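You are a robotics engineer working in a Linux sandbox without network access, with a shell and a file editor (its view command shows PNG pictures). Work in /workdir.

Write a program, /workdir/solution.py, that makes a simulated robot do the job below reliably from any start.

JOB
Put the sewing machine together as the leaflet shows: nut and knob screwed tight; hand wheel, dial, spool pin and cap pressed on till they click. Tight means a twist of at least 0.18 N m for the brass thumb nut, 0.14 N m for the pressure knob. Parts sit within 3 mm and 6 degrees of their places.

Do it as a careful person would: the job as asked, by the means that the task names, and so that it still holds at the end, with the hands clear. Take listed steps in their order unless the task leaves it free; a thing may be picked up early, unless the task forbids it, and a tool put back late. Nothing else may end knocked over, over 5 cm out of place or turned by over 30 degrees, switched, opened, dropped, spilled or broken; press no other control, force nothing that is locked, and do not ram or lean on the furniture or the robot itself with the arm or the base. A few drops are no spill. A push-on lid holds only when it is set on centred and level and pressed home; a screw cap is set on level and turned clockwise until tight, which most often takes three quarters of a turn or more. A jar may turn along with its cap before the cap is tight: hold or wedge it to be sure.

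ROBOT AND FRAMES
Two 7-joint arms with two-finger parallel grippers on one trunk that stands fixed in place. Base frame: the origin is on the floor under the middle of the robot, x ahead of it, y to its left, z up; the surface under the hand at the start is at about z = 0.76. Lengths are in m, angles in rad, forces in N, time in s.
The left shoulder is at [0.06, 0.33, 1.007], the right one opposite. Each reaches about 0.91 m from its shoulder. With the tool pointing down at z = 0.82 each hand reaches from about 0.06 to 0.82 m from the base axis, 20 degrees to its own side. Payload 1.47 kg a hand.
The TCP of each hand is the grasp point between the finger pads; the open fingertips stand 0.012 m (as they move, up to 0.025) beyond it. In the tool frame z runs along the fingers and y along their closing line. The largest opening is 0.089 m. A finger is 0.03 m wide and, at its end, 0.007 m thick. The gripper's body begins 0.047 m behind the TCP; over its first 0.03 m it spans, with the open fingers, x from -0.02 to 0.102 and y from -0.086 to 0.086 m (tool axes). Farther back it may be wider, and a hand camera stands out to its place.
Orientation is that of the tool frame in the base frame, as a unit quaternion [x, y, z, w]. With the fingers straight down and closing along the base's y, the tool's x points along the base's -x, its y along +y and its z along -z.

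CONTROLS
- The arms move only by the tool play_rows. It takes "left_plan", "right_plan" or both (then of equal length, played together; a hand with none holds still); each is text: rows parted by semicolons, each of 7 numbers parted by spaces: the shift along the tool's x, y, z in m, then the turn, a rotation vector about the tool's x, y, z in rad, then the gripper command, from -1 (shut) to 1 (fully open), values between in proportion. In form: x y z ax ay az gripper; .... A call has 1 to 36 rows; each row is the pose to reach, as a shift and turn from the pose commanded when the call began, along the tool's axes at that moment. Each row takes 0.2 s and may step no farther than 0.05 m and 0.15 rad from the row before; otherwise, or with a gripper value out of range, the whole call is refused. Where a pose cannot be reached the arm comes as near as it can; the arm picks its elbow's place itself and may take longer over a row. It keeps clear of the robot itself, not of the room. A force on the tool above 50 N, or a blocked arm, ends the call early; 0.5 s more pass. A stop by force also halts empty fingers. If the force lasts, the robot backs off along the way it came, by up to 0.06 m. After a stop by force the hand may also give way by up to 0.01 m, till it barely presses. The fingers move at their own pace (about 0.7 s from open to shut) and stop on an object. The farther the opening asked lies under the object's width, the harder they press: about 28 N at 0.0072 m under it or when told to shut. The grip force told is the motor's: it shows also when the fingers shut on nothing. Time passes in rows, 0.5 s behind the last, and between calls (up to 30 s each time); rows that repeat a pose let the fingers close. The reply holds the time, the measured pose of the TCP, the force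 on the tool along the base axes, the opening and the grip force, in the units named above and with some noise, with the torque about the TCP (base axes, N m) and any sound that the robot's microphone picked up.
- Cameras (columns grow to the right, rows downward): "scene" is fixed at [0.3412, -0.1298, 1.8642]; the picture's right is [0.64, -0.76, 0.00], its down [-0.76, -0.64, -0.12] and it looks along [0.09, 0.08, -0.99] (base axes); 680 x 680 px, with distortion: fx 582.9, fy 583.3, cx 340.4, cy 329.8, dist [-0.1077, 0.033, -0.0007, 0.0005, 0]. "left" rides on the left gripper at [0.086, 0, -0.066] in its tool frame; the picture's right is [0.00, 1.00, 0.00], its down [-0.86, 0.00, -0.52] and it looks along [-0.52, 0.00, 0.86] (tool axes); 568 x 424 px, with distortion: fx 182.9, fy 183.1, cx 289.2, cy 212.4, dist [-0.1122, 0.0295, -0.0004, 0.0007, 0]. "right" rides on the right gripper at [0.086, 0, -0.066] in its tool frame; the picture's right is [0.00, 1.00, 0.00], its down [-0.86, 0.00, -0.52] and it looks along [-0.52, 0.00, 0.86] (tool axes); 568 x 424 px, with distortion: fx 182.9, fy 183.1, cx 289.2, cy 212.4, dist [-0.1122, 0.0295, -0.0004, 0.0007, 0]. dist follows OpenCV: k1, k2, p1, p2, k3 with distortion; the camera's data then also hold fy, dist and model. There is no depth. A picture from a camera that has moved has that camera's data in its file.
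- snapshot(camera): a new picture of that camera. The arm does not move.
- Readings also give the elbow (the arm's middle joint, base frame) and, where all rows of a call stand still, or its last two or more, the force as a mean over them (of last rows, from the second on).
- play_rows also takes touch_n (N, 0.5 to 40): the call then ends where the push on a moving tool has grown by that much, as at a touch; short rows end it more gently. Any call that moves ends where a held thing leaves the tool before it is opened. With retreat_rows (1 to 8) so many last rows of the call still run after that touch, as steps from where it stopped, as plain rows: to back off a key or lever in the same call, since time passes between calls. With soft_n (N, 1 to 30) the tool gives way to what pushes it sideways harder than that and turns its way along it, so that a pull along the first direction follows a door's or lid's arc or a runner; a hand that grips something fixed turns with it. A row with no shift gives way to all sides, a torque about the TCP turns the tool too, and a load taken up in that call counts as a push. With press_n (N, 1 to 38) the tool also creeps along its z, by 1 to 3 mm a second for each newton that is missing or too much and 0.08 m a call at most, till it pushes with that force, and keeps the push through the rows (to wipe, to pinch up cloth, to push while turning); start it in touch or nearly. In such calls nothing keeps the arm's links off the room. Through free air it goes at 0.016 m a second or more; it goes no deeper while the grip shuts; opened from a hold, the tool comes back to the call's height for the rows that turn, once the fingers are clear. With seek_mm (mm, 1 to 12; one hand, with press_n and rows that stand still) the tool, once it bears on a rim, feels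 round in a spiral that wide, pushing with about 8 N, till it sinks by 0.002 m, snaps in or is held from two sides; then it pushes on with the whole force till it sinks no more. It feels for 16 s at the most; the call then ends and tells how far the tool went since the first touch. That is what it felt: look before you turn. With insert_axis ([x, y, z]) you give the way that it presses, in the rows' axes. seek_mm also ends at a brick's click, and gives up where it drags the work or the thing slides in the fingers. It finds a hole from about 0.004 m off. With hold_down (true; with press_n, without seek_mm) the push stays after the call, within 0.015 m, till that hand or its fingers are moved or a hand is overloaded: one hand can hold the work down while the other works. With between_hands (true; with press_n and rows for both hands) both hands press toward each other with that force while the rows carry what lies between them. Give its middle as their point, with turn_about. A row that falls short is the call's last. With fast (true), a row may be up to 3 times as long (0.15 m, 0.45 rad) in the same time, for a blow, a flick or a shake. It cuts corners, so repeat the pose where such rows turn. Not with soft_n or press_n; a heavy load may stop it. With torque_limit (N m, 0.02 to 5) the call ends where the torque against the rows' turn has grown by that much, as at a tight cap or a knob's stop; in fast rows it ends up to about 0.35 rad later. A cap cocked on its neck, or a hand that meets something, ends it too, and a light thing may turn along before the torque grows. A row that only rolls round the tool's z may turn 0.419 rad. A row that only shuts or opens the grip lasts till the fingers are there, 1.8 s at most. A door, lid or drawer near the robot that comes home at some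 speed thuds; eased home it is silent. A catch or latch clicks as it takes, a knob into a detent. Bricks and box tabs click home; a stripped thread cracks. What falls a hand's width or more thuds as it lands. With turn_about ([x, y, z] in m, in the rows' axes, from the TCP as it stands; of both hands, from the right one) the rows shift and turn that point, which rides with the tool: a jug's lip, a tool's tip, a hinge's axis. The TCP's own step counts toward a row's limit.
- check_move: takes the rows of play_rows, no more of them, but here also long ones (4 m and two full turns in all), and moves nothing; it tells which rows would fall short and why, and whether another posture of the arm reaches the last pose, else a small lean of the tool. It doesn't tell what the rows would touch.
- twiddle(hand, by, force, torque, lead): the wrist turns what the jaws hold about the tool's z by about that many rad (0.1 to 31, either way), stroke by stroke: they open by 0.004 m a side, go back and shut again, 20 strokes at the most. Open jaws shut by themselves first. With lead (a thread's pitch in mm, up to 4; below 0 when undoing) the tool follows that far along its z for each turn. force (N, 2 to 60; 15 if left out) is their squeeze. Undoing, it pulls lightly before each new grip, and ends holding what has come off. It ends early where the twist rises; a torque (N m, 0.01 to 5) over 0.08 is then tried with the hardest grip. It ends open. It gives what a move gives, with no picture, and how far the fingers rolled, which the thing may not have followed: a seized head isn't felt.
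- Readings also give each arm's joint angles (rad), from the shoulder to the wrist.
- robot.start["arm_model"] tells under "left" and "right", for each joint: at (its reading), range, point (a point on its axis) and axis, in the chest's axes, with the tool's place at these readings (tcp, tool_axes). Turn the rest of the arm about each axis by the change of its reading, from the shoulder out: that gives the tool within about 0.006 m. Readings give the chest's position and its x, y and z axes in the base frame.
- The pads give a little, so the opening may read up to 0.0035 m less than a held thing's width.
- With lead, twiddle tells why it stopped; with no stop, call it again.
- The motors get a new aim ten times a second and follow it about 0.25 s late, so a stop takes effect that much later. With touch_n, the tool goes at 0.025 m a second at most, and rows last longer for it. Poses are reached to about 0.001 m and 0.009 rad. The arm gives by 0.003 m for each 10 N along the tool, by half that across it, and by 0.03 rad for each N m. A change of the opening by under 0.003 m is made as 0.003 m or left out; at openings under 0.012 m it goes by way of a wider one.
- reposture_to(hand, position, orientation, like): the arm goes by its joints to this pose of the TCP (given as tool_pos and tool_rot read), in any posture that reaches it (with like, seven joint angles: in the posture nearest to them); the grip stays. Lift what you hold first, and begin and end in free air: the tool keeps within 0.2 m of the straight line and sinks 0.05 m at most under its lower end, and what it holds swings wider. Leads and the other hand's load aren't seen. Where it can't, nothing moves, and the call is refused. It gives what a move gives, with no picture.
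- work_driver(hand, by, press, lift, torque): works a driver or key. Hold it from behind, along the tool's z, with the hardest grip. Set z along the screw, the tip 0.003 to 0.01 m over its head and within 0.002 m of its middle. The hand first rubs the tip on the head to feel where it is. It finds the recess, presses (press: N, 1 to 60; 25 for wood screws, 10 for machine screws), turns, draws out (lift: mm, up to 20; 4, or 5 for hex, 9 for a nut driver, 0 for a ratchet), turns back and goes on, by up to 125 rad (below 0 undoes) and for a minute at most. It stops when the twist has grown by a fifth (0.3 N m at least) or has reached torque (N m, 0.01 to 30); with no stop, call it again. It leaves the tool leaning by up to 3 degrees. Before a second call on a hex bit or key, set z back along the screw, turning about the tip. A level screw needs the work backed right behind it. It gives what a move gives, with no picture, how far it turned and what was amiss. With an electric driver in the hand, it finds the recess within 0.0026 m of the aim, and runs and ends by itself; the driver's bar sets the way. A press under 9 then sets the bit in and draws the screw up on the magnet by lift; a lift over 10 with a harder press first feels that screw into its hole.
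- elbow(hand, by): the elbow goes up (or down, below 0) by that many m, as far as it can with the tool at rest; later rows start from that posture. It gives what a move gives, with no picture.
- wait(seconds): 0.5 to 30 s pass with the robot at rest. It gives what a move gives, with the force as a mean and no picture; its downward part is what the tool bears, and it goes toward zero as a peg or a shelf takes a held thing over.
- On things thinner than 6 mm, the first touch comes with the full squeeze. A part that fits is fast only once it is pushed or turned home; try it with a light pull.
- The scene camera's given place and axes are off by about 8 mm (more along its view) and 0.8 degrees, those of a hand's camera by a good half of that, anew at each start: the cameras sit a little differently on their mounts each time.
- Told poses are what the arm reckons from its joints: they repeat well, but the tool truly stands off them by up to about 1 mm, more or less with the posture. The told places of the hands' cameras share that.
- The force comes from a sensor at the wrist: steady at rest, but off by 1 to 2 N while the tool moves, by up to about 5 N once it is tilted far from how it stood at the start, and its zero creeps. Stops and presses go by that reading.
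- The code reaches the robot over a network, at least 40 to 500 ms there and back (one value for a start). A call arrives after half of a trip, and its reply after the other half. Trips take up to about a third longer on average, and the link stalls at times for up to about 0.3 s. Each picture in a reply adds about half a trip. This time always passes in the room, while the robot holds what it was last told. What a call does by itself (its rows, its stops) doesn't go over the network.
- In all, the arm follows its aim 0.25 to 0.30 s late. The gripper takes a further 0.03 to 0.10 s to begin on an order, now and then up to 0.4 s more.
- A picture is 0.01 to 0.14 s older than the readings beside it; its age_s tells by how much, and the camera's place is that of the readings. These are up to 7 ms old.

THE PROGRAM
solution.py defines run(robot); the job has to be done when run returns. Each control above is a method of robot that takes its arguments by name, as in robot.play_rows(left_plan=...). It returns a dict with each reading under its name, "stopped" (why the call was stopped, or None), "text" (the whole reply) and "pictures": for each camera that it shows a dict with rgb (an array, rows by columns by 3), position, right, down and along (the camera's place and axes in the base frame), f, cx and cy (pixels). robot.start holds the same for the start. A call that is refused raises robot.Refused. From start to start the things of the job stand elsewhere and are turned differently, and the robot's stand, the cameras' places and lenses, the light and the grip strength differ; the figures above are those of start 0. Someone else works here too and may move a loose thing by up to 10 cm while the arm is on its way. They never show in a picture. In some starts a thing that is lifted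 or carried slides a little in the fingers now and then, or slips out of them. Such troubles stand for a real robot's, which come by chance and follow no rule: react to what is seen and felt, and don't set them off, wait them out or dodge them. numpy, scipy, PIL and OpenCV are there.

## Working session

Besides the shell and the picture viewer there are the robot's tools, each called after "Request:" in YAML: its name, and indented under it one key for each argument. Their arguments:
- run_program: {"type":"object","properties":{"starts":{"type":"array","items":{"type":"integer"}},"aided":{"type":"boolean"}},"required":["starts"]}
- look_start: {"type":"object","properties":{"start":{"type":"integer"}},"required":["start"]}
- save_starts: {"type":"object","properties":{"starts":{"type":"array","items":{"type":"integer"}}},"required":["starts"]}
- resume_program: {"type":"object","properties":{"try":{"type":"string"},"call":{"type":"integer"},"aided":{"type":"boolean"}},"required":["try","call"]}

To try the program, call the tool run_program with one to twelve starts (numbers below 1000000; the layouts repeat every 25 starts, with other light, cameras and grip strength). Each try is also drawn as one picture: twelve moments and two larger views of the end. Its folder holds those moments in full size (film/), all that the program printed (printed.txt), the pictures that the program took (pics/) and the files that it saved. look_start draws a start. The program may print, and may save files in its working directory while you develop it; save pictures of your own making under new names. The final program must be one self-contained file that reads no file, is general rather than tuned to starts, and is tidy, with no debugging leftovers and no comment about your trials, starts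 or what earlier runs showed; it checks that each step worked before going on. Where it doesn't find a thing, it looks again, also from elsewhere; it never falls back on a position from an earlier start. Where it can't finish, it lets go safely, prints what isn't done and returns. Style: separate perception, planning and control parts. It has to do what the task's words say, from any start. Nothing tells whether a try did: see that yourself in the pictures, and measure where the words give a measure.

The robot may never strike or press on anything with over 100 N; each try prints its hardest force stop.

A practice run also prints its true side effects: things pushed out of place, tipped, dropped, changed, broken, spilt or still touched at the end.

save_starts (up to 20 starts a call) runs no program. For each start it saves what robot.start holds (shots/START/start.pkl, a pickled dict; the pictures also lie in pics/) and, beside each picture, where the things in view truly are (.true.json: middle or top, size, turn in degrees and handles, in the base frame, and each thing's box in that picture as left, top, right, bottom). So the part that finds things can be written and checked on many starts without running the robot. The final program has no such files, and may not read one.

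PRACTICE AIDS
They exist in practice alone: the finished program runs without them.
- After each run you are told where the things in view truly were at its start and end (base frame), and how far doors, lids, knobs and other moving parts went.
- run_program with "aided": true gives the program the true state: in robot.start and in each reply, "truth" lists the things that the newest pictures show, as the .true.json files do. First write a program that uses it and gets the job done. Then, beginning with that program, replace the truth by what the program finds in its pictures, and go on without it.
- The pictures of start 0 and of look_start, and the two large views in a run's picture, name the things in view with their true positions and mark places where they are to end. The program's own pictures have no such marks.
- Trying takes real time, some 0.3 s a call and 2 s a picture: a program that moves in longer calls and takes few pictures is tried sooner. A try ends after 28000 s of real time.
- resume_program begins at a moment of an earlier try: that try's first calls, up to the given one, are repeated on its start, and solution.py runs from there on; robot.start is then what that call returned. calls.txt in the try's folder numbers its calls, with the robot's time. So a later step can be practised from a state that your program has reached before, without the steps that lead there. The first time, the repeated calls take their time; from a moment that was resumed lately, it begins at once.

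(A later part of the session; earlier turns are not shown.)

```bash
cd /workdir/dev; cat p4_ctrl.py q_dev.py lib.py fake.py
```

```text
# =============================================================================
# 4. Control
# =============================================================================

class Trouble(Exception):
    """A step did not go as planned."""


class Hand:
    """One arm with its gripper and camera.  `pose` is where the tool is, `aim` where it was
    last sent; `load` is the part that it holds and `grip` that part's pose in the tool frame."""

    def __init__(self, robot, side):
        self.robot, self.side = robot, side
        self.kinematics = Kinematics(robot.start, side)
        self.camera = Camera()
        self.load = self.grip = None
        self.command = 1.0
        self.offset = np.zeros(3)
        self._read(robot.start)
        self.first_view = self._view(robot.start, 1.0)
        self.aim = self.pose

    @property
    def pose(self):
        return self.camera.base @ self.told

    def _read(self, reply):
        side = self.side
        self.told = frame(reply[side + "_tool_pos"] + self.offset,
                          Rotation.from_quat(reply[side + "_tool_rot"]).as_matrix())
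        self.joints = np.array(reply[side + "_joint angles"])
        self.width = max(reply[side + "_grip_width"], 0.0)
        self.force = np.array(reply.get(side + "_mean force", reply[side + "_force"]))
        self.reply = reply
        return reply

    def _view(self, reply, trust):
        """A picture also tells the tool's pose, more finely than the readings do."""
        view = View(reply["pictures"][self.side], self.camera, gripper_solids(round(self.width / MM)))
        told = view.told @ inverse(LENS)
        self.offset = self.offset + trust * (told[:3, 3] - self.told[:3, 3])
        self.told = told
        return view

    def look(self):
        return self._view(self.robot.snapshot(camera=self.side), 0.2)

    def lost_load(self):
        return self.load is not None and self.width < self.held_width - 3 * MM

    def reachable(self, solids):
        """Those of the solids that the forearm has to mind: all but the arm's own foot."""
        return solids.subset(solids.distances(self.kinematics.shoulder[None])[:, 0] > 0)

    def can_reach(self, poses, solids):
        joints, strain = self.kinematics.solve(np.array(poses))
        return np.isfinite(strain).all() and self.kinematics.forearm_room(joints, self.reachable(solids)) > 0

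    def play(self, poses, **options):
        """Runs through the poses, a row each.  Tells whether the call was stopped on the way."""
        poses = list(poses)
        while poses:
            rows = [difference(inverse(self.aim) @ pose, np.eye(4)) for pose in poses[:36]]
            rows = rows[:next((i for i, row in enumerate(rows) if np.linalg.norm(row[3:]) > 1.9), 36)]
            plan = ";".join(" ".join(f"{value:.5f}" for value in (*row, self.command)) for row in rows)
            reply = self._read(self.robot.play_rows(**{self.side + "_plan": plan}, **options))
            self.aim, poses = poses[len(rows) - 1], poses[len(rows):]
            if self.lost_load():
                self.aim = self.pose
                raise Trouble("it slipped out of the fingers")
            lag = difference(self.aim, self.pose)
            astray = np.linalg.norm(lag[:3]) > 2.5 * MM or np.linalg.norm(lag[3:]) > 1.5 * DEG
            if reply["stopped"] or astray or options.keys() & {"press_n", "soft_n"}:
                self.aim = self.pose
                if reply["stopped"] or poses:
                    return True
        return False

    def follow(self, legs, pace=1.0):
        """Moves along the legs of a route, gently at the ends of each."""
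        rows, last = [], self.aim
        for leg in legs:
            dense = [pose for a, b in zip([last] + leg, leg) for pose in line_between(a, b, 0.003)]
            steps = np.array([difference(b, a) for a, b in zip([last] + dense, dense)])
            times = np.cumsum(np.maximum(np.linalg.norm(steps[:, :3], axis=1) / 0.04,
                                         np.linalg.norm(steps[:, 3:], axis=1) / 0.108)) / pace
            ease = [mark for mark in (0.3,) if mark < times[-1] / 2]
            count = math.ceil(times[-1] - sum(ease))
            marks = np.r_[ease, np.linspace(sum(ease), times[-1], count + 1)[1:]]
            marks = np.r_[marks[:-1], [times[-1] - 0.12] * int(times[-1] > 0.5), times[-1]]
            rows += [dense[i] for i in np.minimum(np.searchsorted(times, marks), len(dense) - 1)]
            last = leg[-1]
        stopped = self.play(rows + [last])
        if stopped or np.linalg.norm(self.pose[:3, 3] - last[:3, 3]) > 4 * MM:
            raise Trouble(f"the {self.side} hand did not get where it was sent")
        if len(rows) > 1:
            self.aim = between(self.aim, self.pose, 0.8 if len(rows) > 6 else 0.4)

    def go(self, goal, solids):
        legs = plan_route(self, goal, solids)
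        if legs is None:
            raise Trouble(f"the {self.side} hand has no clear way")
        self.follow(legs, 1.0 if self.load is None else 0.7)
        self.raise_elbow()

    def raise_elbow(self):
        """The elbow sags as the tool is turned; this brings it back up."""
        natural = self.kinematics.solve(self.pose[None])[0][0]
        best, now = self.kinematics.forward(np.array([natural, self.joints]))[1][:, 3]
        if np.linalg.norm(best - now) > 0.1 and best[2] > now[2] + 0.01:
            self._read(self.robot.elbow(hand=self.side, by=float(best[2] - now[2])))
            debug("elbow", best[2] - now[2], self.joints, mmdeg(difference(self.pose, self.aim)), self.reply["stopped"], self.reply["t"])
            self.aim = self.pose

    def move(self, goal, pace=0.5):
        """A short, straight move in free air."""
        self.follow([[goal]], pace)

    def feel(self, goal, touch=3.0, step=4 * MM, **options):
        """Moves straight toward the goal till something is touched.  Tells whether it was."""
        return self.play(line_between(self.aim, goal, step), touch_n=touch, **options)

    def open(self, width):
        self.command = float(np.clip(2 * width / FULL_OPENING - 1, -1, 1))
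        self.play([self.aim] * (4 if self.holding() else 2))

    def holding(self):
        return self.reply[self.side + '_grasp_force'] > 3

    def shut(self):
        self.command = -1.0
        self.play([self.aim] * 3)

    def press(self, axis, force, **options):
        """Pushes against the axis with that force."""
        return self.play([self.aim] * 12, press_n=force, insert_axis=(-axis @ self.aim[:3, :3]).round(4).tolist(), **options)

    def twiddle(self, by, torque, pitch):
        reply = self._read(self.robot.twiddle(hand=self.side, by=by, force=15, torque=torque, lead=pitch / MM))
        self.aim = self.pose
        return reply

    def heard(self):
        return str(self.reply.get("sound", "")) + (" click" if "click" in self.reply["text"] else "")


# ---- dev harness ----
import pickle, time, sys, types, os, json, traceback
class _G: robot=None; n=0; truth=[]; t=0; views=[]; tag=''
def debug(*a):
    print(f'[{_G.n} t{_G.t:.0f} c{time.process_time():.0f}]',*[np.round(x, 2) if isinstance(x, (float, np.ndarray)) else x for x in a], flush=True)
def mmdeg(d): return np.round(np.r_[d[:3]*1e3,d[3:]/DEG],1)
_NAME={'cotton reel':'pink cotton reel','lower bobbin':'pink bobbin','winder bobbin':'pink bobbin'}
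def truth(part,pose):
    c=carry(pose,part.middle); T=[t for t in _G.truth or [] if t['name']==_NAME.get(part.name,part.name)]
    mine=f'at {np.round(c*1e3,1)} tilt {angle_between(pose[:3,2],Z)/DEG:.1f}'
    if not T: return mine
    t=min(T,key=lambda t:np.linalg.norm(t['centre']-c)); return mine+f' ERR {np.round((c-t["centre"])*1e3,1)} true tilt {t["tilt"]}'
class Proxy:
    def __getattr__(s,name):
        if name.startswith('__'): raise AttributeError(name)
        f=getattr(_G.robot,name)
        if name in('start','Refused'): return f
        def call(**k):
            r=f(**k); _G.n+=1; _G.t=r.get('t',_G.t)
            if name=='snapshot':
                tr=r.get('truth'); _G.truth=tr if isinstance(tr,list) else []
            with open('trace.txt','a') as o:
                o.write(f'#{_G.n} {name} '+str({a:(b if not a.endswith('plan') else f"{b.count(';')+1} rows .. "+b.split(';')[-1]) for a,b in k.items()})+'\n'+('' if name=='snapshot' else r['text'])+'\n')
            return r
        return call
_view=Hand._view
def _v(self,reply,trust):
    v=_view(self,reply,trust); v.n=_G.n; v.truth=_G.truth; v.side=self.side; v.load=self.load and self.load.name; v.grip=self.grip; _G.views.append(v); return v
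Hand._view=_v
class _U(pickle.Unpickler):
    def find_class(s,m,n): return globals()[n] if n in globals() and m in(__name__,'solution','__main__','builtins') and n not in('object','list','dict','set') else super().find_class(m,n)
def run(robot):
    np.set_printoptions(precision=2,suppress=True,linewidth=200)
    if __name__ not in sys.modules or not hasattr(sys.modules[__name__],'Assembler'): sys.modules[__name__]=types.SimpleNamespace(**globals())
    _G.robot=robot; cfg=json.load(open('/workdir/dev/cfg.json'))
    def save(tag): pickle.dump((a,_G.n),open(f'state_{_G.n}.pkl','wb')); debug('== checkpoint',tag)
    try:
        if 'arm_model' not in robot.start or robot.start.get('t',0)>1:
            a,_G.n=_U(open('/workdir/runs/'+cfg['state'],'rb')).load()
            for new in kit_parts():
                old=a.world.parts.pop(new.name); new.pose,new.fitted=old.pose,old.fitted; a.world.parts[new.name]=new
            a.world.board,a.world.bed=board_shape(),bed_shape()
        else:
            a=Assembler(Proxy()); a.prepare(); save('prepared')
        for part in a.world.parts.values():
            if not part.fitted:
                debug('=====',part.name); a.install(part); save(part.name)
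            if part.name==cfg.get('until'): break
    except Exception: traceback.print_exc(file=sys.stdout,limit=-3)
    finally:
        pickle.dump((a,_G.views),open('views.pkl','wb')); print('\n'*2500)
import sys,pickle,glob,json,time; sys.path.insert(0,'/workdir/dev')
for _f in sorted(glob.glob('/workdir/dev/p[0-9]*.py')): exec(compile(open(_f).read(),_f,'exec'))
from vw import sheet
np.set_printoptions(precision=2,suppress=True,linewidth=170)
def overlay(view,items,c,half,n=360,gain=1.3,others=Solids()):
    c=np.array(c); u=view.project(np.array([c]))[0]; r=half/np.linalg.norm(c-view.eye)*view.focal[0]/max(.6,unit(c-view.eye)@view.pose[:3,2]); s=n/(2*r)
    M=np.array([[s,0,n/2-s*u[0]],[0,s,n/2-s*u[1]]]); im=np.clip(cv2.warpAffine(view.rgb,M,(n,n),flags=cv2.INTER_CUBIC)*gain,0,255).astype(np.uint8)
    for shape,pose in items:
        t=Trace(shape,pose,view,others,2)
        if len(t.index)<1: continue
        g,sup=t.misses(t.pixels,.7)
        for p,q in zip(t.pixels,sup):
            cv2.circle(im,tuple(np.round((M@np.r_[p,1])*8).astype(int)),7,(0,255,0) if q>.4 else (255,0,0),-1,cv2.LINE_AA,3)
    return im
def mmdeg(d): return np.round(np.r_[d[:3]*1e3,d[3:]/DEG],2)
RUNS=['008_start14','009_start26','009_start27','010_start43','010_start44','010_start45','010_start47']
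def load_run(run):
    d=pickle.load(open(f'/workdir/runs/{run}/log.pkl','rb')); w=World(); w.kit=d['kit']; cams={}
    for s in HANDS: cams[s]=Camera(); vars(cams[s]).update(d['cams'][s])
    for p in w.parts.values():
        if p.rack is not None: p.pose=w.kit@p.rack
    vs=[]
    for e in d['log']:
        v=View(e['picture'],cams[e['side']],gripper_solids(round(e['width']/MM))); v.tag=e['tag']; v.truth=e['truth']; v.side=e['side']; vs.append(v)
    return w,vs,d
for _n in ('_G','Proxy'): globals()[_n]=type(_n,(),{})
class _U(pickle.Unpickler):
    def find_class(s,m,n): return globals()[n] if m in('<run_path>',) else super().find_class(m,n)
def load_try(run,name='views.pkl'):
    a,V=_U(open(glob.glob(f'/workdir/runs/{run}*/{name}')[0],'rb')).load()
    for new in kit_parts():
        old=a.world.parts[new.name]; new.pose,new.fitted=old.pose,old.fitted; a.world.parts[new.name]=new
    a.world.board,a.world.bed=board_shape(),bed_shape()
    return a,({v.n:v for v in V} if name=='views.pkl' else V)
def measure(build,params,items,others=Solids(),fitpose=True,rounds=(2.0,1.2,.7,.6)):
    """Gauss-Newton on shape parameters (mm). items: list of [pose, views]."""
    names=list(params); x=np.array([params[k] for k in names],float); x0=x.copy()
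    for spread in rounds:
        for it in range(2):
            s=build(**dict(zip(names,x))); H=np.eye(len(x))/9; g=(x0-x)/9
            ds=[build(**dict(zip(names,x+1e-3*e))) for e in np.eye(len(x))]
            for item in items:
                if fitpose: item[0]=fit_pose(s,item[0],item[1],slack(1,1),others,(spread,))
                for t in traces_of(s,item[0],item[1],others,math.ceil(2.2*spread+.5)):
                    eye=carry(inverse(item[0]),t.view.eye)
                    J=np.array([dot(t.view.project(carry(item[0],d.outline(eye)[0][t.index]))-t.pixels,t.normal)/1e-3 if len(d.edges)==len(s.edges) else 0*t.weight for d in ds]).T
                    gap,sup=t.misses(t.pixels,spread); wt=t.weight*sup/.8
                    H+=J.T@(J*wt[:,None]); g+=J.T@(wt*gap)
            x+=np.linalg.solve(H,g)
    sd=np.sqrt(np.diag(np.linalg.inv(H)))
    print(', '.join(f'{k}={v:.2f}±{e:.2f}' for k,v,e in zip(names,x,sd))); return build(**dict(zip(names,x)))
"""kinematic stand-in for the robot (planning tests only)"""
class Fake:
    class Refused(Exception): pass
    def __init__(s,n):
        s.start=pickle.load(open(f'/workdir/shots/{n}/start.pkl','rb')); s.last=dict(s.start); s.K={h:Kinematics(s.start,h) for h in HANDS}
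        s.T={h:frame(s.start[h+'_tool_pos'],Rotation.from_quat(s.start[h+'_tool_rot']).as_matrix()) for h in HANDS}; s.t=0; s.calls=0
        s.things=json.load(open(f'/workdir/shots/{n}/pics/000_scene.true.json'))['things']
        for c in HANDS:
            for t in json.load(open(f'/workdir/shots/{n}/pics/000_{c}.true.json'))['things']:
                if not any(t['centre']==u['centre'] for u in s.things): s.things.append(t)
        T=[t for t in s.things if t['name']=='machine arm'][0]['centre']; s.kit=frame([T[0]-.133,T[1]+.001,.769])
    def play_rows(s,**k):
        h=[h for h in HANDS if h+'_plan' in k][0]; R=np.array([[float(x) for x in r.split()] for r in k[h+'_plan'].split(';')])
        assert 1<=len(R)<=36
        D=np.diff(np.r_[np.zeros((1,7)),R],axis=0); assert np.linalg.norm(D[:,:3],axis=1).max()<=.05,D; assert np.linalg.norm(D[:,3:6],axis=1).max()<=.15,np.linalg.norm(D[:,3:6],axis=1)
        s.T[h]=s.T[h]@frame(R[-1,:3],turn(R[-1,3:6])); s.t+=.2*len(R)+.5; s.calls+=1
        q,st=s.K[h].solve(s.T[h][None])
        s.last.update({h+'_tool_pos':s.T[h][:3,3].tolist(),h+'_tool_rot':Rotation.from_matrix(s.T[h][:3,:3]).as_quat(),h+'_joint angles':q[0],h+'_grip_width':(R[-1,6]+1)*.0445,'stopped':'touch' if 'touch_n' in k else None,'t':s.t})
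        return dict(s.last)
    def snapshot(s,camera):
        p=dict(s.start['pictures'][camera])
        if camera in HANDS: C=s.T[camera]@LENS; p.update(position=C[:3,3],right=C[:3,0],down=C[:3,1],along=C[:3,2])
        return {'pictures':{camera:p}}
```

```bash
cd /workdir/dev; cat p5_job.py
```

```text
# =============================================================================
# 5. The job
# =============================================================================

SURVEY_SPOTS = ((-0.15, 0.08), (-0.15, 0.33), (0.13, 0.36), (0.15, 0.14))
SEARCH_ORDER = ("machine arm", "top cover", "needle plate", "hand wheel", "tension dial", "felt pad", "cotton reel",
                "brass thumb nut", "bobbin case", "spool cap", "pressure knob", "feed dog", "lower bobbin",
                "winder bobbin", "needle bar", "spool pin")


class Assembler:
    """Carries out the leaflet."""

    def __init__(self, robot):
        self.robot = robot
        self.world = World()
        self.hands = [Hand(robot, side) for side in HANDS]
        self.active = None
        feet = Shape()
        for hand in self.hands:
            feet.cylinder((*hand.kinematics.shoulder[:2] / MM, 0), 80, (600, 1080))
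        self.feet = self.world.robot = feet.solids

    def headroom(self):
        """The world's solids, and the space in which unseen things may stand."""
        unseen = Shape().box((-300, 340), (-520, 520), (0, 38))
        unseen.box((340, 800), (-900, 900), (0, 300))
        for side in (-1, 1):
            unseen.box((-250, 800), sorted((560 * side, 900 * side)), (0, 300))
        return self.world.solids() + unseen.solids.at(self.world.kit)

    def park(self, hand):
        shoulder = hand.kinematics.shoulder
        rest = frame(shoulder + [0.27, 0.25 * shoulder[1], 0.13], pointing_down(-np.sign(shoulder[1]) * math.pi / 2))
        self.world.robot = self.feet
        hand.go(rest, self.world.solids())
        self.world.robot = self.feet + Shape().box((-60, 120), (-90, 90), (-330, 30)).solids.at(rest)

    def use(self, hand):
        """Gets the other hand out of this one's way."""
        if hand is not self.active:
            self.park(next(other for other in self.hands if other is not hand))
            self.active = hand

    def look_at(self, hand, target, distances, earlier=(), yaws=None, ignoring=()):
        """A picture of the target from the best place that the hand can get to."""
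        self.use(hand)
        solids = self.headroom()
        eyes = [view.eye for view in earlier]
        for _, tool in zip(range(4), viewpoints(hand, target, solids, distances, eyes, yaws, self.world.solids(*ignoring))):
            try:
                hand.go(tool, solids if room(solids, hand.aim, hand.width) > 0.005 else self.world.solids())
                return hand.look()
            except Trouble as trouble:
                debug("look", trouble)
        return None

    def nearest_hand(self, point):
        return min(self.hands, key=lambda hand: np.linalg.norm(hand.kinematics.shoulder - point)
                   - 0.05 * (hand is self.active))

    # --- getting to know the place ---

    def find_bed(self):
        world, arm = self.world, self.world.parts["machine arm"]
        scene = View(self.robot.start["pictures"]["scene"], Camera())
        world.kit, _ = find_kit(world, [scene] + [hand.first_view for hand in self.hands])
        arm.pose = world.kit @ arm.rack

    def calibrate(self, hand, leading):
        """Learns how the hand's camera sits from pictures of the bed taken all round, and the
        bed's height from a light touch."""
        world, camera = self.world, hand.camera
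        well = np.array([-0.008, 0.06, BED_HEIGHT])
        views = [self.look_at(hand, carry(world.kit, well), (0.24, 0.3))]
        if leading:
            shifts = grid(*[np.arange(-36, 37, 3) * MM] * 2, [0])
            turned = [world.kit @ frame(axes=turn(Z * angle * DEG)) for angle in np.arange(-7.5, 8, 1.5)]
            scores = np.array([sweep(world.bed, pose, shifts, views) for pose in turned])
            best = np.unravel_index(scores.argmax(), scores.shape)
            world.kit = fit_pose(world.bed, shifted(turned[best[0]], shifts[best[1]]), views, slack((3, 3, 0.1), (0.02, 0.02, 2)))
            self.assume_racked()
        outward = carry(world.kit, well) - hand.kinematics.shoulder
        side = np.sign(np.cross(outward, hand.pose[:3, 0])[2])
        for yaw in math.atan2(-outward[1], -outward[0]) + side * np.array([130, 65, 0, -65, -130]) * DEG:
            view = self.look_at(hand, carry(world.kit, well), (0.15, 0.18, 0.22), views[1:], yaw + np.array([0, -15, 15]) * DEG)
            views += [view] if view else []
        others = world.solids("bed")
        bed = fit_mount(world.bed, world.kit, views, well, others)
        debug("cal0", hand.side, bed[:3, 3] / MM, mmdeg(difference(camera.mount, np.eye(4))))
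        bed = shifted(bed, Z * self.touch_bed(hand, bed))
        bed = fit_pose(world.bed, bed, views, slack((5, 5, 0.02), (0.02, 0.02, 2)), others, (2, 1.2, 0.8, 0.7), camera=camera)
        if leading:
            world.kit = bed
            self.assume_racked()
        else:
            camera.base = frame(world.kit[:3, 3] - bed[:3, 3])
            hand.aim = camera.base @ hand.aim
        camera.white = measure_white(world, views)
        match = Match(world.bed, world.kit, views, others)
        debug("cal1", hand.side, mmdeg(difference(bed, np.eye(4))), mmdeg(difference(camera.mount, np.eye(4))), match.edges, match.paint, camera.white)
        return views

    def assume_racked(self):
        for part in self.world.parts.values():
            if part.rack is not None:
                part.pose = self.world.kit @ part.rack

    def touch_bed(self, hand, bed):
        """How far the bed's top lies above its place in that pose, by the fingertips."""
        spot = carry(bed, np.array([-0.02, 0.01, BED_HEIGHT + finger_reach(0)]))
        solids = self.world.solids()
        tools = np.array([frame(spot + Z * 0.015, pointing_down(yaw)) for yaw in np.arange(16) * 22.5 * DEG])
        joints, strain = hand.kinematics.solve(tools)
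        cost = strain + 0.4 * np.abs(joints - hand.joints).max(1) + [100 * (room(solids, tool, 0) < 0.012) for tool in tools]
        above = tools[cost.argmin()]
        hand.open(0.001)
        hand.go(above, solids)
        if not hand.feel(shifted(above, -Z * 0.025), 2.0, 2 * MM):
            raise Trouble("the bed was not felt")
        height = hand.pose[2, 3] - spot[2]
        hand.move(shifted(above, Z * 0.04), 1.0)
        hand.open(FULL_OPENING)
        return height

    def survey(self, hand):
        """Pictures of all the table on this hand's side."""
        side = np.sign(hand.kinematics.shoulder[1])
        spots = [carry(self.world.kit, np.array([x, y * side, 0.02])) for x, y in SURVEY_SPOTS]
        views = [self.look_at(hand, spot, (0.22, 0.26, 0.3), ignoring=self.world.parts) for spot in spots]
        return [view for view in views if view]

    def chart(self, views):
        small = [part.name for part in self.world.parts.values() if not part.fitted and part.radius < 0.1]
        return Chart(self.world, views, self.world.solids(*small))

    def take_stock(self, views):
        """Finds every part in the pictures, the easily told ones first."""
        world, chart = self.world, self.chart(views)
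        for part in world.parts.values():
            if part.rack is not None:
                others = world.solids(part.name)
                match = follow_part(part, part.pose, best_views(views, carry(part.pose, part.middle), others, 4), others)
                debug("rack", part.name, match.grade, match.length, mmdeg(difference(match.pose, part.pose)))
                part.pose = tidy_pose(part, match.pose) if match.grade > PLAUSIBLE else None
        for kinds, count, least in (([True], 5, LIKELY), ([True, False], 4, 0.52)):
            for part in (world.parts[name] for name in SEARCH_ORDER):
                if part.pose is None:
                    matches = candidates(world, part, chart, views, kinds, count, least)
                    part.pose = matches[0].pose if matches else None
                    debug("stock", part.name, kinds, np.array([m.grade for m in matches]), part.pose is not None and truth(part, part.pose))

    # --- finding a part ---

    def close_ups(self, part, pose, views, count):
        """Adds near pictures of the part, from other sides."""
        middle = carry(pose, part.balance)
        distances = max(0.125, 1.9 * part.radius) * np.array([1, 1.2, 1.45, 1.75])
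        hand = self.nearest_hand(middle)
        for _ in range(count):
            view = self.look_at(hand, middle + Z * 0.008, distances, views, ignoring=[part.name])
            views = views + [view] if view else views
        return views

    def examine(self, part, seen):
        """Looks closely at where the part is thought to be.  Tells whether it is there, and adds
        the pictures to those seen."""
        world, pose = self.world, part.pose
        others = world.solids(part.name).near(pose[:3, 3], 0.4)
        views = self.close_ups(part, pose, [], 2)
        match = levelled(part, follow_part(part, pose, views, others), views, others)
        if match.grade < SURE + 0.04 or 0.2 < abs(match.pose[2, 2]) < 0.9999 and part.radius < 0.04:
            views = self.close_ups(part, pose, views, 1)
            match = levelled(part, follow_part(part, pose, views, others), views, others)
        if match.grade < LIKELY + 0.04:
            match = max(match, identify(world, part, carry(pose, part.middle), views), key=lambda m: m.evidence)
        debug("examine", part.name, len(views), match.grade, match.edges, match.paint, match.length, truth(part, match.pose))
        part.pose = match.pose if match.grade > PLAUSIBLE else None
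        seen += views
        return part.pose is not None

    def locate(self, part):
        """Makes sure where the part is; searches the table if it is not where it was last seen."""
        last, views = part.pose, []
        if last is not None and self.examine(part, views):
            return views
        first = self.active if last is None else self.nearest_hand(last[:3, 3])
        for hand in [None] * bool(views) + sorted(self.hands, key=lambda hand: hand is not first):
            views += self.survey(hand) if hand else []
            for match in candidates(self.world, part, self.chart(views), views, [True, False], 6 if hand else 2,
                                    0.45 if hand else PLAUSIBLE)[:3]:
                part.pose = match.pose
                if self.examine(part, views):
                    return views
        raise Trouble("it was not found")

    # --- carrying a part ---

    def take(self, part, transfer):
        world, hand = self.world, transfer.hand
        self.use(hand)
        others = world.solids(part.name).near(part.pose[:3, 3], 0.4)
        hand.open(transfer.take_opening)
        tool = transfer.start @ transfer.hold
        hand.go(shifted(tool, way_out(tool) * 0.035), world.solids())
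        view = hand.look()
        match = settle(part, transfer.start, [view], others, slack((2, 2, 0.1), (0.1, 0.1, 0.1 if part.round else 1)))
        debug("hover", match.grade, match.length, mmdeg(difference(match.pose, transfer.start)), truth(part, match.pose))
        if match.grade < 0.45 and match.length > 40:
            raise Trouble("it has moved")
        tool = match.pose @ transfer.hold
        hand.move(shifted(tool, way_out(tool) * 0.025))
        if hand.feel(tool, 4.0, 3 * MM) and np.linalg.norm(hand.pose[:3, 3] - tool[:3, 3]) > 2 * MM:
            raise Trouble("the fingers met something on the way")
        hand.play([tool] * 2)
        debug("at grasp", mmdeg(difference(hand.pose, tool)), hand.force)
        hand.shut()
        debug("shut", hand.width / MM, transfer.width / MM, hand.force, mmdeg(difference(hand.pose, tool)))
        if not -5 * MM < hand.width - transfer.width < 2.5 * MM:
            raise Trouble("the fingers did not close on it")
        pose = match.pose
        off = carry(inverse(hand.pose), pose @ transfer.hold[:, 3] @ np.eye(4, 3))[1]
        pose = shifted(pose, -off * hand.pose[:3, 1])
        match = settle(part, pose, [hand.look()], others, slack((0.7, 0.7, 0.1), 1.0))
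        debug("gripped", match.grade, match.length, mmdeg(difference(match.pose, pose)), truth(part, match.pose))
        hand.load, hand.grip, hand.held_width, part.pose = part, inverse(hand.pose) @ match.pose, hand.width, None
        hand.move(shifted(hand.aim, transfer.lift), 0.4)
        self.check_load(hand)

    def check_load(self, hand):
        """Looks at how the part now sits in the fingers."""
        part, view = hand.load, hand.look()
        pose = hand.pose @ hand.grip
        others = self.world.solids().near(pose[:3, 3], 0.3)
        stray = slack((0.3, 0.3, 3), 1e3) + slack((1e3, 0.3, 1e3), (0.7, 4, 0.7), hand.pose[:3, :3])
        match = settle(part, pose, [view], others, stray)
        debug("load", hand.width / MM, match.grade, match.length, mmdeg(difference(inverse(hand.pose) @ match.pose, hand.grip)), truth(part, match.pose))
        hand.grip = inverse(hand.pose) @ match.pose
        return view

    def let_go(self, hand, opening, out=None):
        """Opens the fingers and draws them off what they held."""
        if hand.load:
            hand.load.pose, hand.load = hand.pose @ hand.grip, None
        hand.open(opening)
        hand.move(shifted(hand.aim, (way_out(hand.aim) if out is None else out) * 0.03), 0.4)

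    def put_down(self, part, transfer):
        """Sets the part down on the board, to take it again in a better way."""
        hand = transfer.hand
        hand.go(shifted(transfer.end, Z * 0.025) @ inverse(hand.grip), self.world.solids())
        self.check_load(hand)
        tool = transfer.end @ inverse(hand.grip)
        hand.move(shifted(tool, Z * 0.008))
        hand.feel(shifted(tool, -Z * 0.006), 2.5, 1.5 * MM)
        self.let_go(hand, transfer.leave_opening)

    def line_up(self, part, transfer):
        """Carries the part to just before its place.  Returns the tool's pose with the part home."""
        world, hand = self.world, transfer.hand
        axis = world.goal(part)[:3, 2]
        hand.go(shifted(transfer.end, axis * (part.depth + 0.012)) @ inverse(hand.grip), world.solids())
        view = self.check_load(hand)
        machine, load = world.machine(), part.shape.solids.at(hand.pose @ hand.grip)
        match = Match(machine, fit_pose(machine, world.kit, [view], slack((0.7, 0.7, 0.1), 0.01), load, (2.0, 1.2, 0.7)), [view], load)
        debug("machine", match.grade, match.length, mmdeg(difference(match.pose, world.kit)))
        home = match.pose @ inverse(world.kit) @ transfer.end @ inverse(hand.grip)
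        hand.move(shifted(home, axis * (part.depth + 0.004)), 0.3)
        return home

    def slide_home(self, part, hand, home, axis):
        """Feels the part onto its seat, or as far as its thread or catch."""
        short = part.thread + 1.5 * MM if part.twist else (4.5 * MM if part.clicks else 1.5 * MM)
        left, seeks = (hand.pose[:3, 3] - home[:3, 3]) @ axis, 0
        while left > short:
            before = left
            touched = hand.feel(shifted(hand.aim, -axis * (left + 4 * MM)), 4.0, 2 * MM)
            left = (hand.pose[:3, 3] - home[:3, 3]) @ axis
            debug("felt", touched, left / MM, mmdeg(difference(hand.pose, home)), hand.force)
            if left > short and before - left < MM:
                seeks += 1
                if seeks > 2:
                    raise Trouble("it would not go in")
                hand.press(axis, 8, seek_mm=2 + 2 * seeks)
                left = (hand.pose[:3, 3] - home[:3, 3]) @ axis
                debug("seek", left / MM, mmdeg(difference(hand.pose, home)), hand.force, hand.reply["stopped"])

    def press_home(self, part, hand, home, axis):
        for force in (8, 14, 20, 27, 34):
            hand.press(axis, force)
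            debug("press", force, (hand.pose[:3, 3] - home[:3, 3]) @ axis / MM, mmdeg(difference(hand.pose, home)), hand.force, hand.heard())
            if "click" in hand.heard():
                break
        hand.play([hand.pose] * 2)

    def screw_tight(self, part, hand):
        """Turns the part down its thread till the twist rises."""
        hand.load, part.pose = None, hand.pose @ hand.grip
        start, turned = hand.pose, 0.0
        for _ in range(8):
            reply = hand.twiddle(9, 1.5 * part.twist, part.pitch)
            turned += reply["fingers rolled"]
            debug("twiddle", turned, mmdeg(difference(hand.pose, start)), reply["stopped"], hand.heard())
            if reply["stopped"]:
                break
            sunk = min(turned / (2 * math.pi) * part.pitch, part.thread)
            axes = turn_between(hand.pose[:3, 2], start[:3, 2]) @ hand.pose[:3, :3]
            hand.move(frame(start[:3, 3] + sunk * start[:3, 2], axes), 0.3)
            hand.raise_elbow()
        part.pose = self.world.goal(part)

    def seat(self, part, transfer):
        hand, axis = transfer.hand, self.world.goal(part)[:3, 2]
        home = self.line_up(part, transfer)
        self.slide_home(part, hand, home, axis)
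        if part.clicks:
            self.press_home(part, hand, home, axis)
        match = settle(part, hand.pose @ hand.grip, [hand.look()], self.world.solids(), slack(1, 4))
        debug("seated", match.grade, match.length, mmdeg(difference(match.pose, transfer.end)), truth(part, match.pose))
        if part.twist:
            self.screw_tight(part, hand)
        self.let_go(hand, transfer.leave_opening)

    def refresh(self, views):
        """The parts that carry others have some play; this follows them in new pictures."""
        for part in self.world.parts.values():
            if part.fitted and part.name in ("machine arm", "top cover"):
                match = settle(part, part.pose, views, self.world.solids(part.name), slack(0.5, 0.3), (1.5, 1.0, 0.7))
                debug("refresh", part.name, match.grade, match.length, mmdeg(difference(match.pose, part.pose)), truth(part, match.pose))
                part.pose = match.pose

    def plan(self, part):
        """The next transfer of the part, and whether it ends in its seat."""
        world = self.world
        hands = [(hand, 1.0 * (hand is not self.active) + 0.5 * (hand is not self.nearest_hand(part.pose[:3, 3]))) for hand in self.hands]
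        direct = plan_transfer(part, source_station(world, part), seat_station(world, part), hands, part.twist > 0)
        tilt = angle_between(tidy_pose(part, part.pose)[:3, 2], world.goal(part)[:3, 2])
        if direct and tilt < 60 * DEG and (direct.cost < 10 or tilt < 5 * DEG):
            return direct, True
        spot = free_spot(world, part, [self.nearest_hand(part.pose[:3, 3])] if tilt > 5 * DEG else self.hands)
        rest = plan_transfer(part, source_station(world, part), rest_station(world, part, spot), hands)
        if not (rest or direct):
            raise Trouble("there is no way to hold it")
        return (rest, False) if rest else (direct, True)

    def misplacement(self, part):
        """How far the part is from its seat, as a share of what is allowed."""
        poses = same_poses(part, part.pose)
        goal = self.world.goal(part)
        gaps = np.array([difference(pose, goal) for pose in poses])
        tilts = [angle_between(pose[:3, 2], goal[:3, 2]) for pose in poses] if part.round else np.linalg.norm(gaps[:, 3:], axis=1)
        shift = np.linalg.norm(carry(part.pose, part.middle) - carry(goal, part.middle))
        debug("misplacement", part.name, (carry(part.pose, part.middle) - carry(goal, part.middle)) / MM, min(tilts) / DEG)
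        return max(shift / (3 * MM), min(tilts) / (6 * DEG))

    def install(self, part):
        for attempt in range(5):
            try:
                views = self.locate(part)
                if np.linalg.norm(part.pose[:3, 3] - self.world.goal(part)[:3, 3]) < 0.02:
                    self.refresh(views)
                if self.misplacement(part) < 0.85:
                    part.fitted = True
                    return
                transfer, final = self.plan(part)
                debug("plan", transfer.hand.side, final, transfer.cost, transfer.hold[:3, 3] / MM, turn_vector(transfer.hold[:3, :3] @ DOWN) / DEG)
                self.take(part, transfer)
                (self.seat if final else self.put_down)(part, transfer)
            except Trouble as trouble:
                debug("TROUBLE", part.name, trouble)
                self.recover(part)
        raise Trouble("no luck")

    def recover(self, part):
        """Gets the working hand empty and clear after a mishap."""
        hand = self.active
        if hand.lost_load():
            pose = hand.pose @ hand.grip
            drop = carry(pose, part.hull)[:, 2].min() - self.world.floor(pose[None, :3, 3])[0]
            hand.load, part.pose = None, shifted(pose, -Z * drop)
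        elif hand.load:
            raise Trouble("still holding")
        if hand.command < 0.9:
            hand.open(hand.width + 0.008)
        hand.play(line_between(hand.aim, shifted(hand.aim, way_out(hand.aim) * 0.03)))

    def prepare(self):
        self.find_bed()
        views = []
        for hand in self.hands[::-1]:
            views += self.calibrate(hand, not views) + self.survey(hand)
        self.take_stock(views)
```

```bash
cd /workdir; grep -v '^$' runs/018_start29/printed.txt | cut -c1-220 | sed -n 1,140p
```

```text
[222 t0 c1] ===== brass thumb nut
[226 t556 c2] examine brass thumb nut 2 0.73 0.73 0.8 477.7 at [ 406.4 -175.8  777.2] tilt 0.0 ERR [0.4 0.2 1.2] true tilt 0
[226 t556 c2] misplacement brass thumb nut [-109.53  -41.79 -164.44] 0.02
[226 t556 c2] plan right True 0.6 [-0.01  0.   29.21] [0. 0. 0.]
[230 t567 c3] hover 0.73 188.5 [-0.3 -0.2 -0.   0.   0.  -0. ] at [ 406.1 -176.   777.2] tilt 0.0 ERR [0.1 0.  1.2] true tilt 0
[233 t573 c3] at grasp [ 0.3 -0.3 -0.2  0.1 -0.2 -0. ] [ 0.87 -0.37 -0.43]
[234 t575 c3] shut 26.7 27.0 [ 0.9  -0.33 -0.42] [ 0.3 -0.3 -0.2  0.1 -0.2 -0. ]
[235 t575 c3] gripped 0.72 204.93 [ 0.1  0.2  0.  -0.   0.1  0. ] at [ 406.5 -175.8  777.2] tilt 0.1 ERR [0.5 0.2 1.2] true tilt 0
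[237 t578 c3] load 26.7 0.71 210.24 [-0.  -0.1 -0.2  0.1 -1.   0. ] at [ 406.7 -175.7  812.4] tilt 1.1 ERR [0.7 0.3 1.4] true tilt 0
[240 t591 c4] load 26.7 0.75 207.85 [ 0.   0.   0.3 -0.2  1.4  0. ] at [ 515.8 -134.6  966.7] tilt 1.4 ERR [-0.2  0.4  0.7] true tilt 1
[240 t591 c4] machine 0.78 1130.96 [ 0.4 -0.4 -0.1 -0.  -0.   0. ]
[242 t596 c4] felt True 8.33 [ 0.4 -0.1  8.3  0.1 -0.3 -0.2] [ 1.1 -0.5  0.1]
[243 t596 c5] seated 0.79 207.41 [ 0.9 -1.1  8.  -0.7 -0.4 -0.1] at [ 516.8 -135.   949.6] tilt 0.8 ERR [-0.2  0.   0.6] true tilt 0
[244 t634 c5] twiddle 9.01 [-0.2 -0.6 -1.4  0.  -0.6 23.9] None 
[246 t673 c5] twiddle 18.01 [-0.4 -0.4 -3.2  0.3 -0.7 48.6] None 
[248 t713 c5] twiddle 27.02 [-0.  -0.5 -4.4  0.7 -0.1 72.6] None 
[250 t753 c5] twiddle 36.02 [ 0.5 -0.6 -5.4  0.5 -0.3 97.2] None 
[252 t779 c5] twiddle 38.9 [ -0.1  -0.8  -6.7   0.6  -0.6 157.9] the twist at the wrist rose to the torque asked for 
[258 t788 c5] examine brass thumb nut 2 0.76 0.76 0.83 471.72 at [ 517.1 -134.6  942.4] tilt 0.0 ERR [0.1 0.4 1.4] true tilt 0
[258 t788 c6] refresh machine arm 0.74 307.45 [ 0.4  0.2  2.7  0.5 -0.2 -0. ] at [517.1 -50.5 878.1] tilt 0.5 ERR [-1.9  1.5  4.1] true tilt 0
[258 t788 c6] refresh top cover 0.82 547.62 [ 0.4 -1.3  1.   0.1 -0.   0.1] at [517.  -75.3 939.1] tilt 0.1 ERR [-0.   0.7  2.1] true tilt 0
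[258 t788 c6] misplacement brass thumb nut [ 0.83  0.67 -0.3 ] 0.09
[258 t788 c6] == checkpoint brass thumb nut
[258 t788 c6] ===== pressure knob
[267 t814 c7] examine pressure knob 3 0.72 0.66 0.89 633.63 at [560.3 323.9 768.9] tilt 0.0 ERR [-0.7  0.9  0.9] true tilt 0
[267 t814 c7] misplacement pressure knob [  27.35  288.99 -172.84] 0.5
[267 t814 c8] plan left True 0.63 [-0.01  0.   28.48] [0. 0. 0.]
[272 t829 c8] hover 0.66 173.01 [-0.1  0.2  0.  -0.  -0.  -0. ] at [560.3 324.  768.9] tilt 0.0 ERR [-0.7  1.   0.9] true tilt 0
[275 t834 c8] at grasp [ 0.2  0.1  0.   0.1 -0.1  0.3] [ 0.17 -0.49  0.36]
[276 t836 c8] shut 24.8 25.0 [ 0.18 -0.47  0.38] [ 0.2  0.1 -0.1  0.1 -0.1  0.3]
[277 t836 c9] gripped 0.52 164.91 [ 0.4  0.1  0.  -0.3  0.  -0. ] at [561.  324.1 768.9] tilt 0.3 ERR [-0.   1.1 -0.1] true tilt 0
[279 t839 c9] load 24.8 0.59 165.64 [-0.2 -0.   0.   0.1 -0.8  0. ] at [560.6 323.8 804. ] tilt 1.1 ERR [-0.4  0.8  0. ] true tilt 0
[282 t853 c10] load 24.8 0.61 164.43 [-0.1 -0.   0.2 -0.   0.8  0. ] at [532.9  35.1 963.6] tilt 0.3 ERR [-0.1  1.1 -0.4] true tilt 0
[282 t853 c10] machine 0.76 1318.26 [-0.4  0.3 -0.2 -0.  -0.  -0. ]
[284 t858 c10] felt True 2.04 [ 0.2  0.5  2.   0.1  0.1 -0.3] [ 0.2 -0.3  0.6]
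[285 t858 c11] seated 0.57 159.33 [-0.   1.   2.  -0.5 -1.5 -0.3] at [532.8  36.  943.7] tilt 1.7 ERR [-0.2  2.  -0.3] true tilt 0
[286 t898 c11] twiddle 9.01 [-0.2  0.2 -0.8  0.1 -0.6 29.1] None 
[288 t929 c11] twiddle 18.01 [  -0.1    0.1   -2.4    0.2   -0.2 -121.6] None 
[290 t968 c11] twiddle 27.02 [  0.3  -0.2  -3.7   0.3   0.6 -92.2] None 
[292 t1007 c11] twiddle 36.02 [ -0.3  -0.   -4.8   0.2   1.  -65.2] None 
[294 t1031 c11] twiddle 37.96 [-0.6  0.3 -4.9  0.3  0.3 58.9] the twist at the wrist rose to the torque asked for 
[303 t1049 c12] examine pressure knob 3 0.67 0.6 0.84 571.52 at [532.5  35.  938.2] tilt 0.0 ERR [-0.5  1.   0.2] true tilt 0
[303 t1049 c12] refresh machine arm 0.68 1329.8 [-0.1 -1.9 -0.6 -0.8 -0.2 -0. ] at [516.8 -51.5 876.2] tilt 0.5 ERR [-1.2  0.5  2.2] true tilt 0
[303 t1049 c12] refresh top cover 0.85 1389.13 [-0.7  0.2 -0.  -0.1  0.2  0.1] at [516.2 -75.1 938.9] tilt 0.2 ERR [-0.8  0.9  1.9] true tilt 0
[303 t1049 c12] misplacement pressure knob [-0.09  0.2  -0.52] 0.48
[303 t1049 c12] == checkpoint pressure knob
[303 t1049 c12] ===== needle bar
[310 t1066 c15] examine needle bar 3 0.62 0.68 0.58 482.29 at [614.4 230.7 849.1] tilt 0.0 ERR [-0.6  0.7 13.1] true tilt 0
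[310 t1066 c15] misplacement needle bar [111.45 195.84 -48.14] 0.48
[310 t1066 c17] plan left True 0.49 [ 0.    0.   29.07] [0. 0. 0.]
[313 t1074 c17] hover 0.53 132.39 [ 0.7  0.1 -0.   0.  -0.  -0. ] at [615.1 230.8 849. ] tilt 0.0 ERR [ 0.1  0.8 13. ] true tilt 0
[316 t1080 c17] at grasp [ 0.5  0.4  0.3  0.3 -0.1  0.2] [ 0.21 -0.6   0.23]
[317 t1082 c17] shut 14.0 14.0 [ 0.24 -0.67  0.27] [ 0.5  0.3  0.2  0.3 -0.1  0.2]
[318 t1082 c17] gripped 0.51 100.86 [-0.3  0.1  0.   0.5  0.5  0. ] at [614.5 231.5 849.1] tilt 0.7 ERR [-0.5  1.5 13.1] true tilt 0
[320 t1085 c18] load 14.0 0.61 205.35 [-0.   0.1  0.1 -0.6  0.4 -0. ] at [613.9 231.1 977.1] tilt 0.1 ERR [-0.1  1.1 13.1] true tilt 0
[322 t1089 c18] load 14.0 0.61 206.29 [ 0.1  0.1  0.1  0.   0.6 -0. ] at [ 502.    35.2 1016.6] tilt 0.9 ERR [-0.   1.2 13.6] true tilt 1
[322 t1089 c18] machine 0.78 1772.79 [ 0.3  0.2  0.   0.  -0.  -0. ]
[325 t1106 c18] felt True -0.48 [-0.2  0.3 -0.5 -0.1 -0.4 -0.1] [ 0.  -0.6  0.9]
[326 t1106 c18] seated 0.47 104.52 [ 0.4  0.6 -0.2  0.6  0.4 -0.1] at [503.1  35.7 897. ] tilt 0.2 ERR [ 0.1  1.7 13. ] true tilt 0
[334 t1122 c20] examine needle bar 3 0.66 0.72 0.6 523.08 at [502.8  35.3 896.4] tilt 0.0 ERR [-0.2  1.3 13.4] true tilt 0
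[334 t1122 c20] refresh machine arm 0.73 992.24 [ 0.1 -0.1 -0.8 -0.1  0.2  0.1] at [516.9 -51.6 875.3] tilt 0.5 ERR [-1.1  0.4  1.3] true tilt 0
[334 t1122 c20] refresh top cover 0.83 1415.59 [-0.1  0.  -0.2 -0.2  0.2 -0. ] at [516.2 -75.  938.5] tilt 0.5 ERR [-0.8  1.   1.5] true tilt 0
[334 t1122 c20] misplacement needle bar [-0.05  0.45  0.28] 0.48
[334 t1122 c20] == checkpoint needle bar
[334 t1122 c20] ===== spool pin
[341 t1144 c21] examine spool pin 2 0.77 0.71 0.96 352.98 at [ 615.3 -334.9  806.3] tilt 0.0 ERR [0.3 0.1 1.3] true tilt 0
[341 t1144 c21] misplacement spool pin [  98.96 -251.95 -152.37] 0.51
[341 t1144 c25] plan right True 0.06 [ 0.    0.   39.79] [0. 0. 0.]
[344 t1155 c26] hover 0.71 171.91 [-0.3  0.1  0.  -0.  -0.  -0. ] at [ 615.  -334.8  806.3] tilt 0.0 ERR [0.  0.2 1.3] true tilt 0
[347 t1161 c26] at grasp [ 0.7 -0.2  0.2  0.2  0.   0.4] [1.53 0.07 1.3 ]
[348 t1163 c26] shut 5.9 6.1 [1.49 0.06 1.3 ] [ 0.7 -0.2  0.2  0.2  0.   0.4]
[349 t1163 c26] gripped 0.34 50.55 [-0.  -0.4  0.   0.6  0.6 -0. ] at [ 615.9 -335.4  806.4] tilt 0.8 ERR [ 0.9 -0.4  0.4] true tilt 0
[351 t1165 c26] load 5.9 0.41 51.35 [ 0.1 -0.   0.1  0.   2.  -0. ] at [ 615.5 -336.1  835.5] tilt 2.7 ERR [ 0.5 -1.1  0.5] true tilt 0
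[353 t1174 c27] load 5.9 0.4 64.23 [-0.  -0.  -0.1 -0.5 -1.8  0. ] at [517.2 -83.2 978.9] tilt 2.1 ERR [-0.8 -0.2  0.9] true tilt 3
[353 t1174 c27] machine 0.79 1988.71 [ 0.1 -0.3  0.1  0.  -0.  -0. ]
[355 t1179 c27] felt True 1.59 [-0.2 -0.1  1.6  0.   0.3 -0.1] [ 1.6 -0.1  1.4]
[356 t1182 c27] press 8 1.5 [ 0.6  0.3  1.5  0.  -0.  -0.1] [ 0.12 -1.14  7.1 ] 
[357 t1185 c27] press 14 1.3 [ 0.8  0.5  1.3 -0.1 -0.  -0. ] [-1.61 -2.39 13.49] 
[358 t1188 c27] press 20 0.29 [ 0.3  0.2  0.3 -0.1 -0.1 -0. ] [-5.11 -4.64 19.42] 
[359 t1192 c27] press 27 -10.19 [  2.6   0.1 -10.2   0.1  -0.6  -0.1] [-3.07 -4.97 22.93] 
[360 t1195 c27] press 34 -10.99 [  2.9   0.  -11.    0.1  -0.7  -0.1] [-5.6  -7.18 33.07] 
[362 t1196 c27] seated 0.21 38.17 [  3.8   0.2 -11.2  -0.1   1.8  -0.1] at [520.8 -82.7 947.5] tilt 2.3 ERR [  3.8   0.3 -10.5] true tilt 0
[364 t1202 c27] TROUBLE spool pin the right hand did not get where it was sent
[373 t1219 c28] examine spool pin 3 0.69 0.55 1.0 531.38 at [517.2 -82.6 955.4] tilt 0.0 ERR [ 0.2  0.4 -3.6] true tilt 0
[373 t1219 c29] refresh machine arm 0.74 885.28 [ 0.9  0.9 -0.7  0.3  0.1 -0.1] at [517.9 -51.  875.1] tilt 0.2 ERR [-1.1  0.   1.1] true tilt 0
[373 t1219 c29] refresh top cover 0.81 1663.83 [ 1.1  0.2  0.   0.2 -0.2 -0.1] at [517.5 -74.9 938.8] tilt 0.2 ERR [0.5 0.1 1.8] true tilt 0
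[373 t1219 c29] misplacement spool pin [-0.29  0.24 -3.53] 0.22
[373 t1219 c31] plan right True 0.06 [ 0.    0.   39.79] [0. 0. 0.]
[377 t1233 c31] hover 0.66 141.38 [-0.2 -0.2 -0.   0.  -0.   0. ] at [517.  -82.8 955.4] tilt 0.0 ERR [-0.   0.2 -3.6] true tilt 0
[380 t1238 c31] at grasp [ 0.3  0.1  0.4 -0.1 -0.1  0.1] [1.77 0.11 1.2 ]
[381 t1240 c31] shut 5.9 6.1 [1.12 0.   1.36] [ 0.1  0.1  0.3 -0.2  0.   0.1]
[382 t1240 c31] gripped 0.38 47.05 [ 0.  -0.4  0.  -0.2  0.  -0. ] at [517.1 -83.1 955.4] tilt 0.2 ERR [ 0.1 -0.1 -3.6] true tilt 0
[384 t1243 c31] load 5.9 0.34 57.62 [-0.1 -0.  -4.  -0.  -6.8  0. ] at [517.1 -79.7 991. ] tilt 7.0 ERR [0.1 2.3 1. ] true tilt 0
[386 t1250 c32] load 5.9 0.37 58.48 [ 0.1  0.  -1.5  0.3 -1.4  0. ] at [518.8 -83.2 981.3] tilt 1.6 ERR [2.8 0.8 2.3] true tilt 7
[386 t1250 c32] machine 0.71 1908.79 [-0.1  0.1 -0.2  0.  -0.  -0. ]
[388 t1255 c32] felt True 4.92 [-0.7  0.2  4.9  0.2  0.1  0.2] [1.6 0.3 1.7]
[389 t1256 c32] felt True 4.61 [-1.1  0.3  4.6 -0.1 -0.3  0. ] [2.2 0.4 1.2]
[390 t1264 c32] seek 3.62 [-0.7 -0.6  3.6  0.6 -1.7 -0.4] [ 1.74 -1.25  8.77] stopped in row 12 (right hand): it sank and bears again, or is held from two sides; the commanded pose is now the measured one
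[391 t1267 c32] press 8 2.92 [-0.7 -0.6  2.9  0.7 -1.8 -0.2] [0.82 1.08 7.15] 
[392 t1270 c32] press 14 2.42 [-0.6 -0.5  2.4  0.7 -2.  -0.4] [-1.35  0.08 13.41] 
[393 t1274 c32] press 20 1.42 [ 0.2 -0.1  1.4  0.7 -2.4 -0.5] [-1.7  -1.38 19.18] 
[394 t1277 c32] press 27 0.72 [ 0.7 -0.2  0.7  1.  -2.6 -0.7] [-3.07 -2.82 26.17] 
[395 t1280 c32] press 34 -4.57 [ 2.  -0.3 -4.6  1.  -3.  -0.7] [-3.85 -3.77 31.73] 
[397 t1282 c32] seated 0.26 37.11 [ 3.5 -0.7 -4.7 -0.5 -3.5 -0.7] at [519.5 -83.3 954.2] tilt 3.3 ERR [ 1.5 -0.3 -3.8] true tilt 0
[399 t1287 c32] TROUBLE spool pin the right hand did not get where it was sent
[405 t1296 c33] examine spool pin 2 0.72 0.61 0.99 392.24 at [517.3 -82.7 959.3] tilt 0.0 ERR [-0.7  0.3  0.3] true tilt 0
[405 t1296 c33] refresh machine arm 0.76 660.36 [-0.1  0.2  0.2 -0.  -0.2 -0.2] at [517.9 -50.8 875.2] tilt 0.3 ERR [-2.1  0.2  1.2] true tilt 0
[405 t1296 c33] refresh top cover 0.8 1073.67 [ 0.   0.2 -0.3  0.  -0.4 -0.1] at [517.5 -74.7 938.6] tilt 0.2 ERR [-0.5  0.3  1.6] true tilt 0
[405 t1296 c33] misplacement spool pin [-0.01  0.    0.57] 0.17
[405 t1296 c33] == checkpoint spool pin
[405 t1296 c33] ===== tension dial
[412 t1316 c34] examine tension dial 2 0.77 0.75 0.9 379.37 at [375.1 150.6 784.1] tilt 89.0 ERR [0.1 0.6 1.1] true tilt 90
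[412 t1316 c34] misplacement tension dial [-116.24  180.44 -119.65] 1.47
[412 t1316 c36] plan left True 1.23 [-20.87   0.    16.4 ] [ -0. -90.  -0.]
[415 t1323 c36] hover 0.74 179.19 [ 0.2  0.2  0.  -0.   0.  -0. ] at [375.3 150.8 784.1] tilt 89.0 ERR [0.3 0.8 1.1] true tilt 90
[418 t1329 c36] at grasp [ 0.3 -0.3  0.3  0.   0.2 -0. ] [ 0.31 -0.45 -0.02]
[419 t1331 c36] shut 27.5 27.8 [ 0.4  -0.42 -0.03] [ 0.1 -0.4  0.3  0.1 -0.2 -0.1]
[420 t1331 c36] gripped 0.62 164.35 [-0.5 -0.1  0.  -0.   1.1 -0.4] at [374.8 150.3 784.2] tilt 87.9 ERR [-0.2  0.3  1.2] true tilt 90
[422 t1334 c36] load 27.5 0.67 181.62 [ 0.6 -0.  -0.5  0.   1.2 -0.1] at [375.1 150.3 819.7] tilt 89.0 ERR [0.1 0.3 1.7] true tilt 90
[424 t1338 c37] load 27.5 0.5 108.17 [-0.  -0.  -0.1  0.  -1.5 -0.1] at [469.2 -29.6 904.2] tilt 88.9 ERR [0.2 1.4 2.2] true tilt 91
[424 t1338 c37] machine 0.67 2333.18 [ 0.2  0.2 -0.  -0.  -0.   0. ]
[426 t1343 c37] felt True 8.34 [-8.3  0.4  0.5  0.1  0.2 -0. ] [-0.4  0.   0.9]
[427 t1344 c37] felt True 8.44 [-8.4  0.4  0.4  0.1  0.2 -0. ] [-0.2 -0.3  0.3]
[428 t1348 c37] seek 0.83 [-0.8  0.8  2.5  0.5  1.9 -0.7] [-5.21  0.2   1.72] stopped in row 12 (left hand): it sank and bears again, or is held from two sides; the commanded pose is now the measured one
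[429 t1351 c37] press 8 -0.07 [ 0.1  0.7  2.4  0.7  2.3 -0.9] [-7.45  2.45  2.33] 
[430 t1354 c37] press 14 -0.67 [ 0.7  0.7  2.6  0.9  2.5 -0.9] [-13.51   5.26   4.64] 
[431 t1358 c37] press 20 -4.27 [ 4.3  0.5  3.4  0.9  3.1 -1.1] [-18.86   7.74   7.64] 
[432 t1361 c37] press 27 -20.21 [20.2  0.7 10.3  0.5  2.8 -0.6] [-22.4    9.58  13.45] 
[433 t1364 c37] press 34 -70.97 [70.9  0.3 20.8  0.3  1.8  0.8] [-18.58   9.12  22.2 ] 
[435 t1366 c37] seated 0.32 183.69 [70.8  1.  20.9  0.2  3.6 -0.8] at [562.1 -28.8 924.9] tilt 86.7 ERR [0.1 1.2 0.9] true tilt 70
[437 t1371 c37] TROUBLE tension dial the left hand did not get where it was sent
[445 t1388 c40] examine tension dial 3 0.29 0.38 0.14 222.76 at [555.8 -33.  820.6] tilt 76.6 ERR [255.8 466.  806.6] true tilt 90
[463 t1452 c85] TROUBLE tension dial it was not found
[483 t1531 c124] TROUBLE tension dial it was not found
[502 t1602 c155] TROUBLE tension dial it was not found
[521 t1670 c188] TROUBLE tension dial it was not found
Traceback (most recent call last):
  File "solution.py", line 2176, in run
    debug('=====',part.name); a.install(part); save(part.name)
                              ~~~~~~~~~^^^^^^
```

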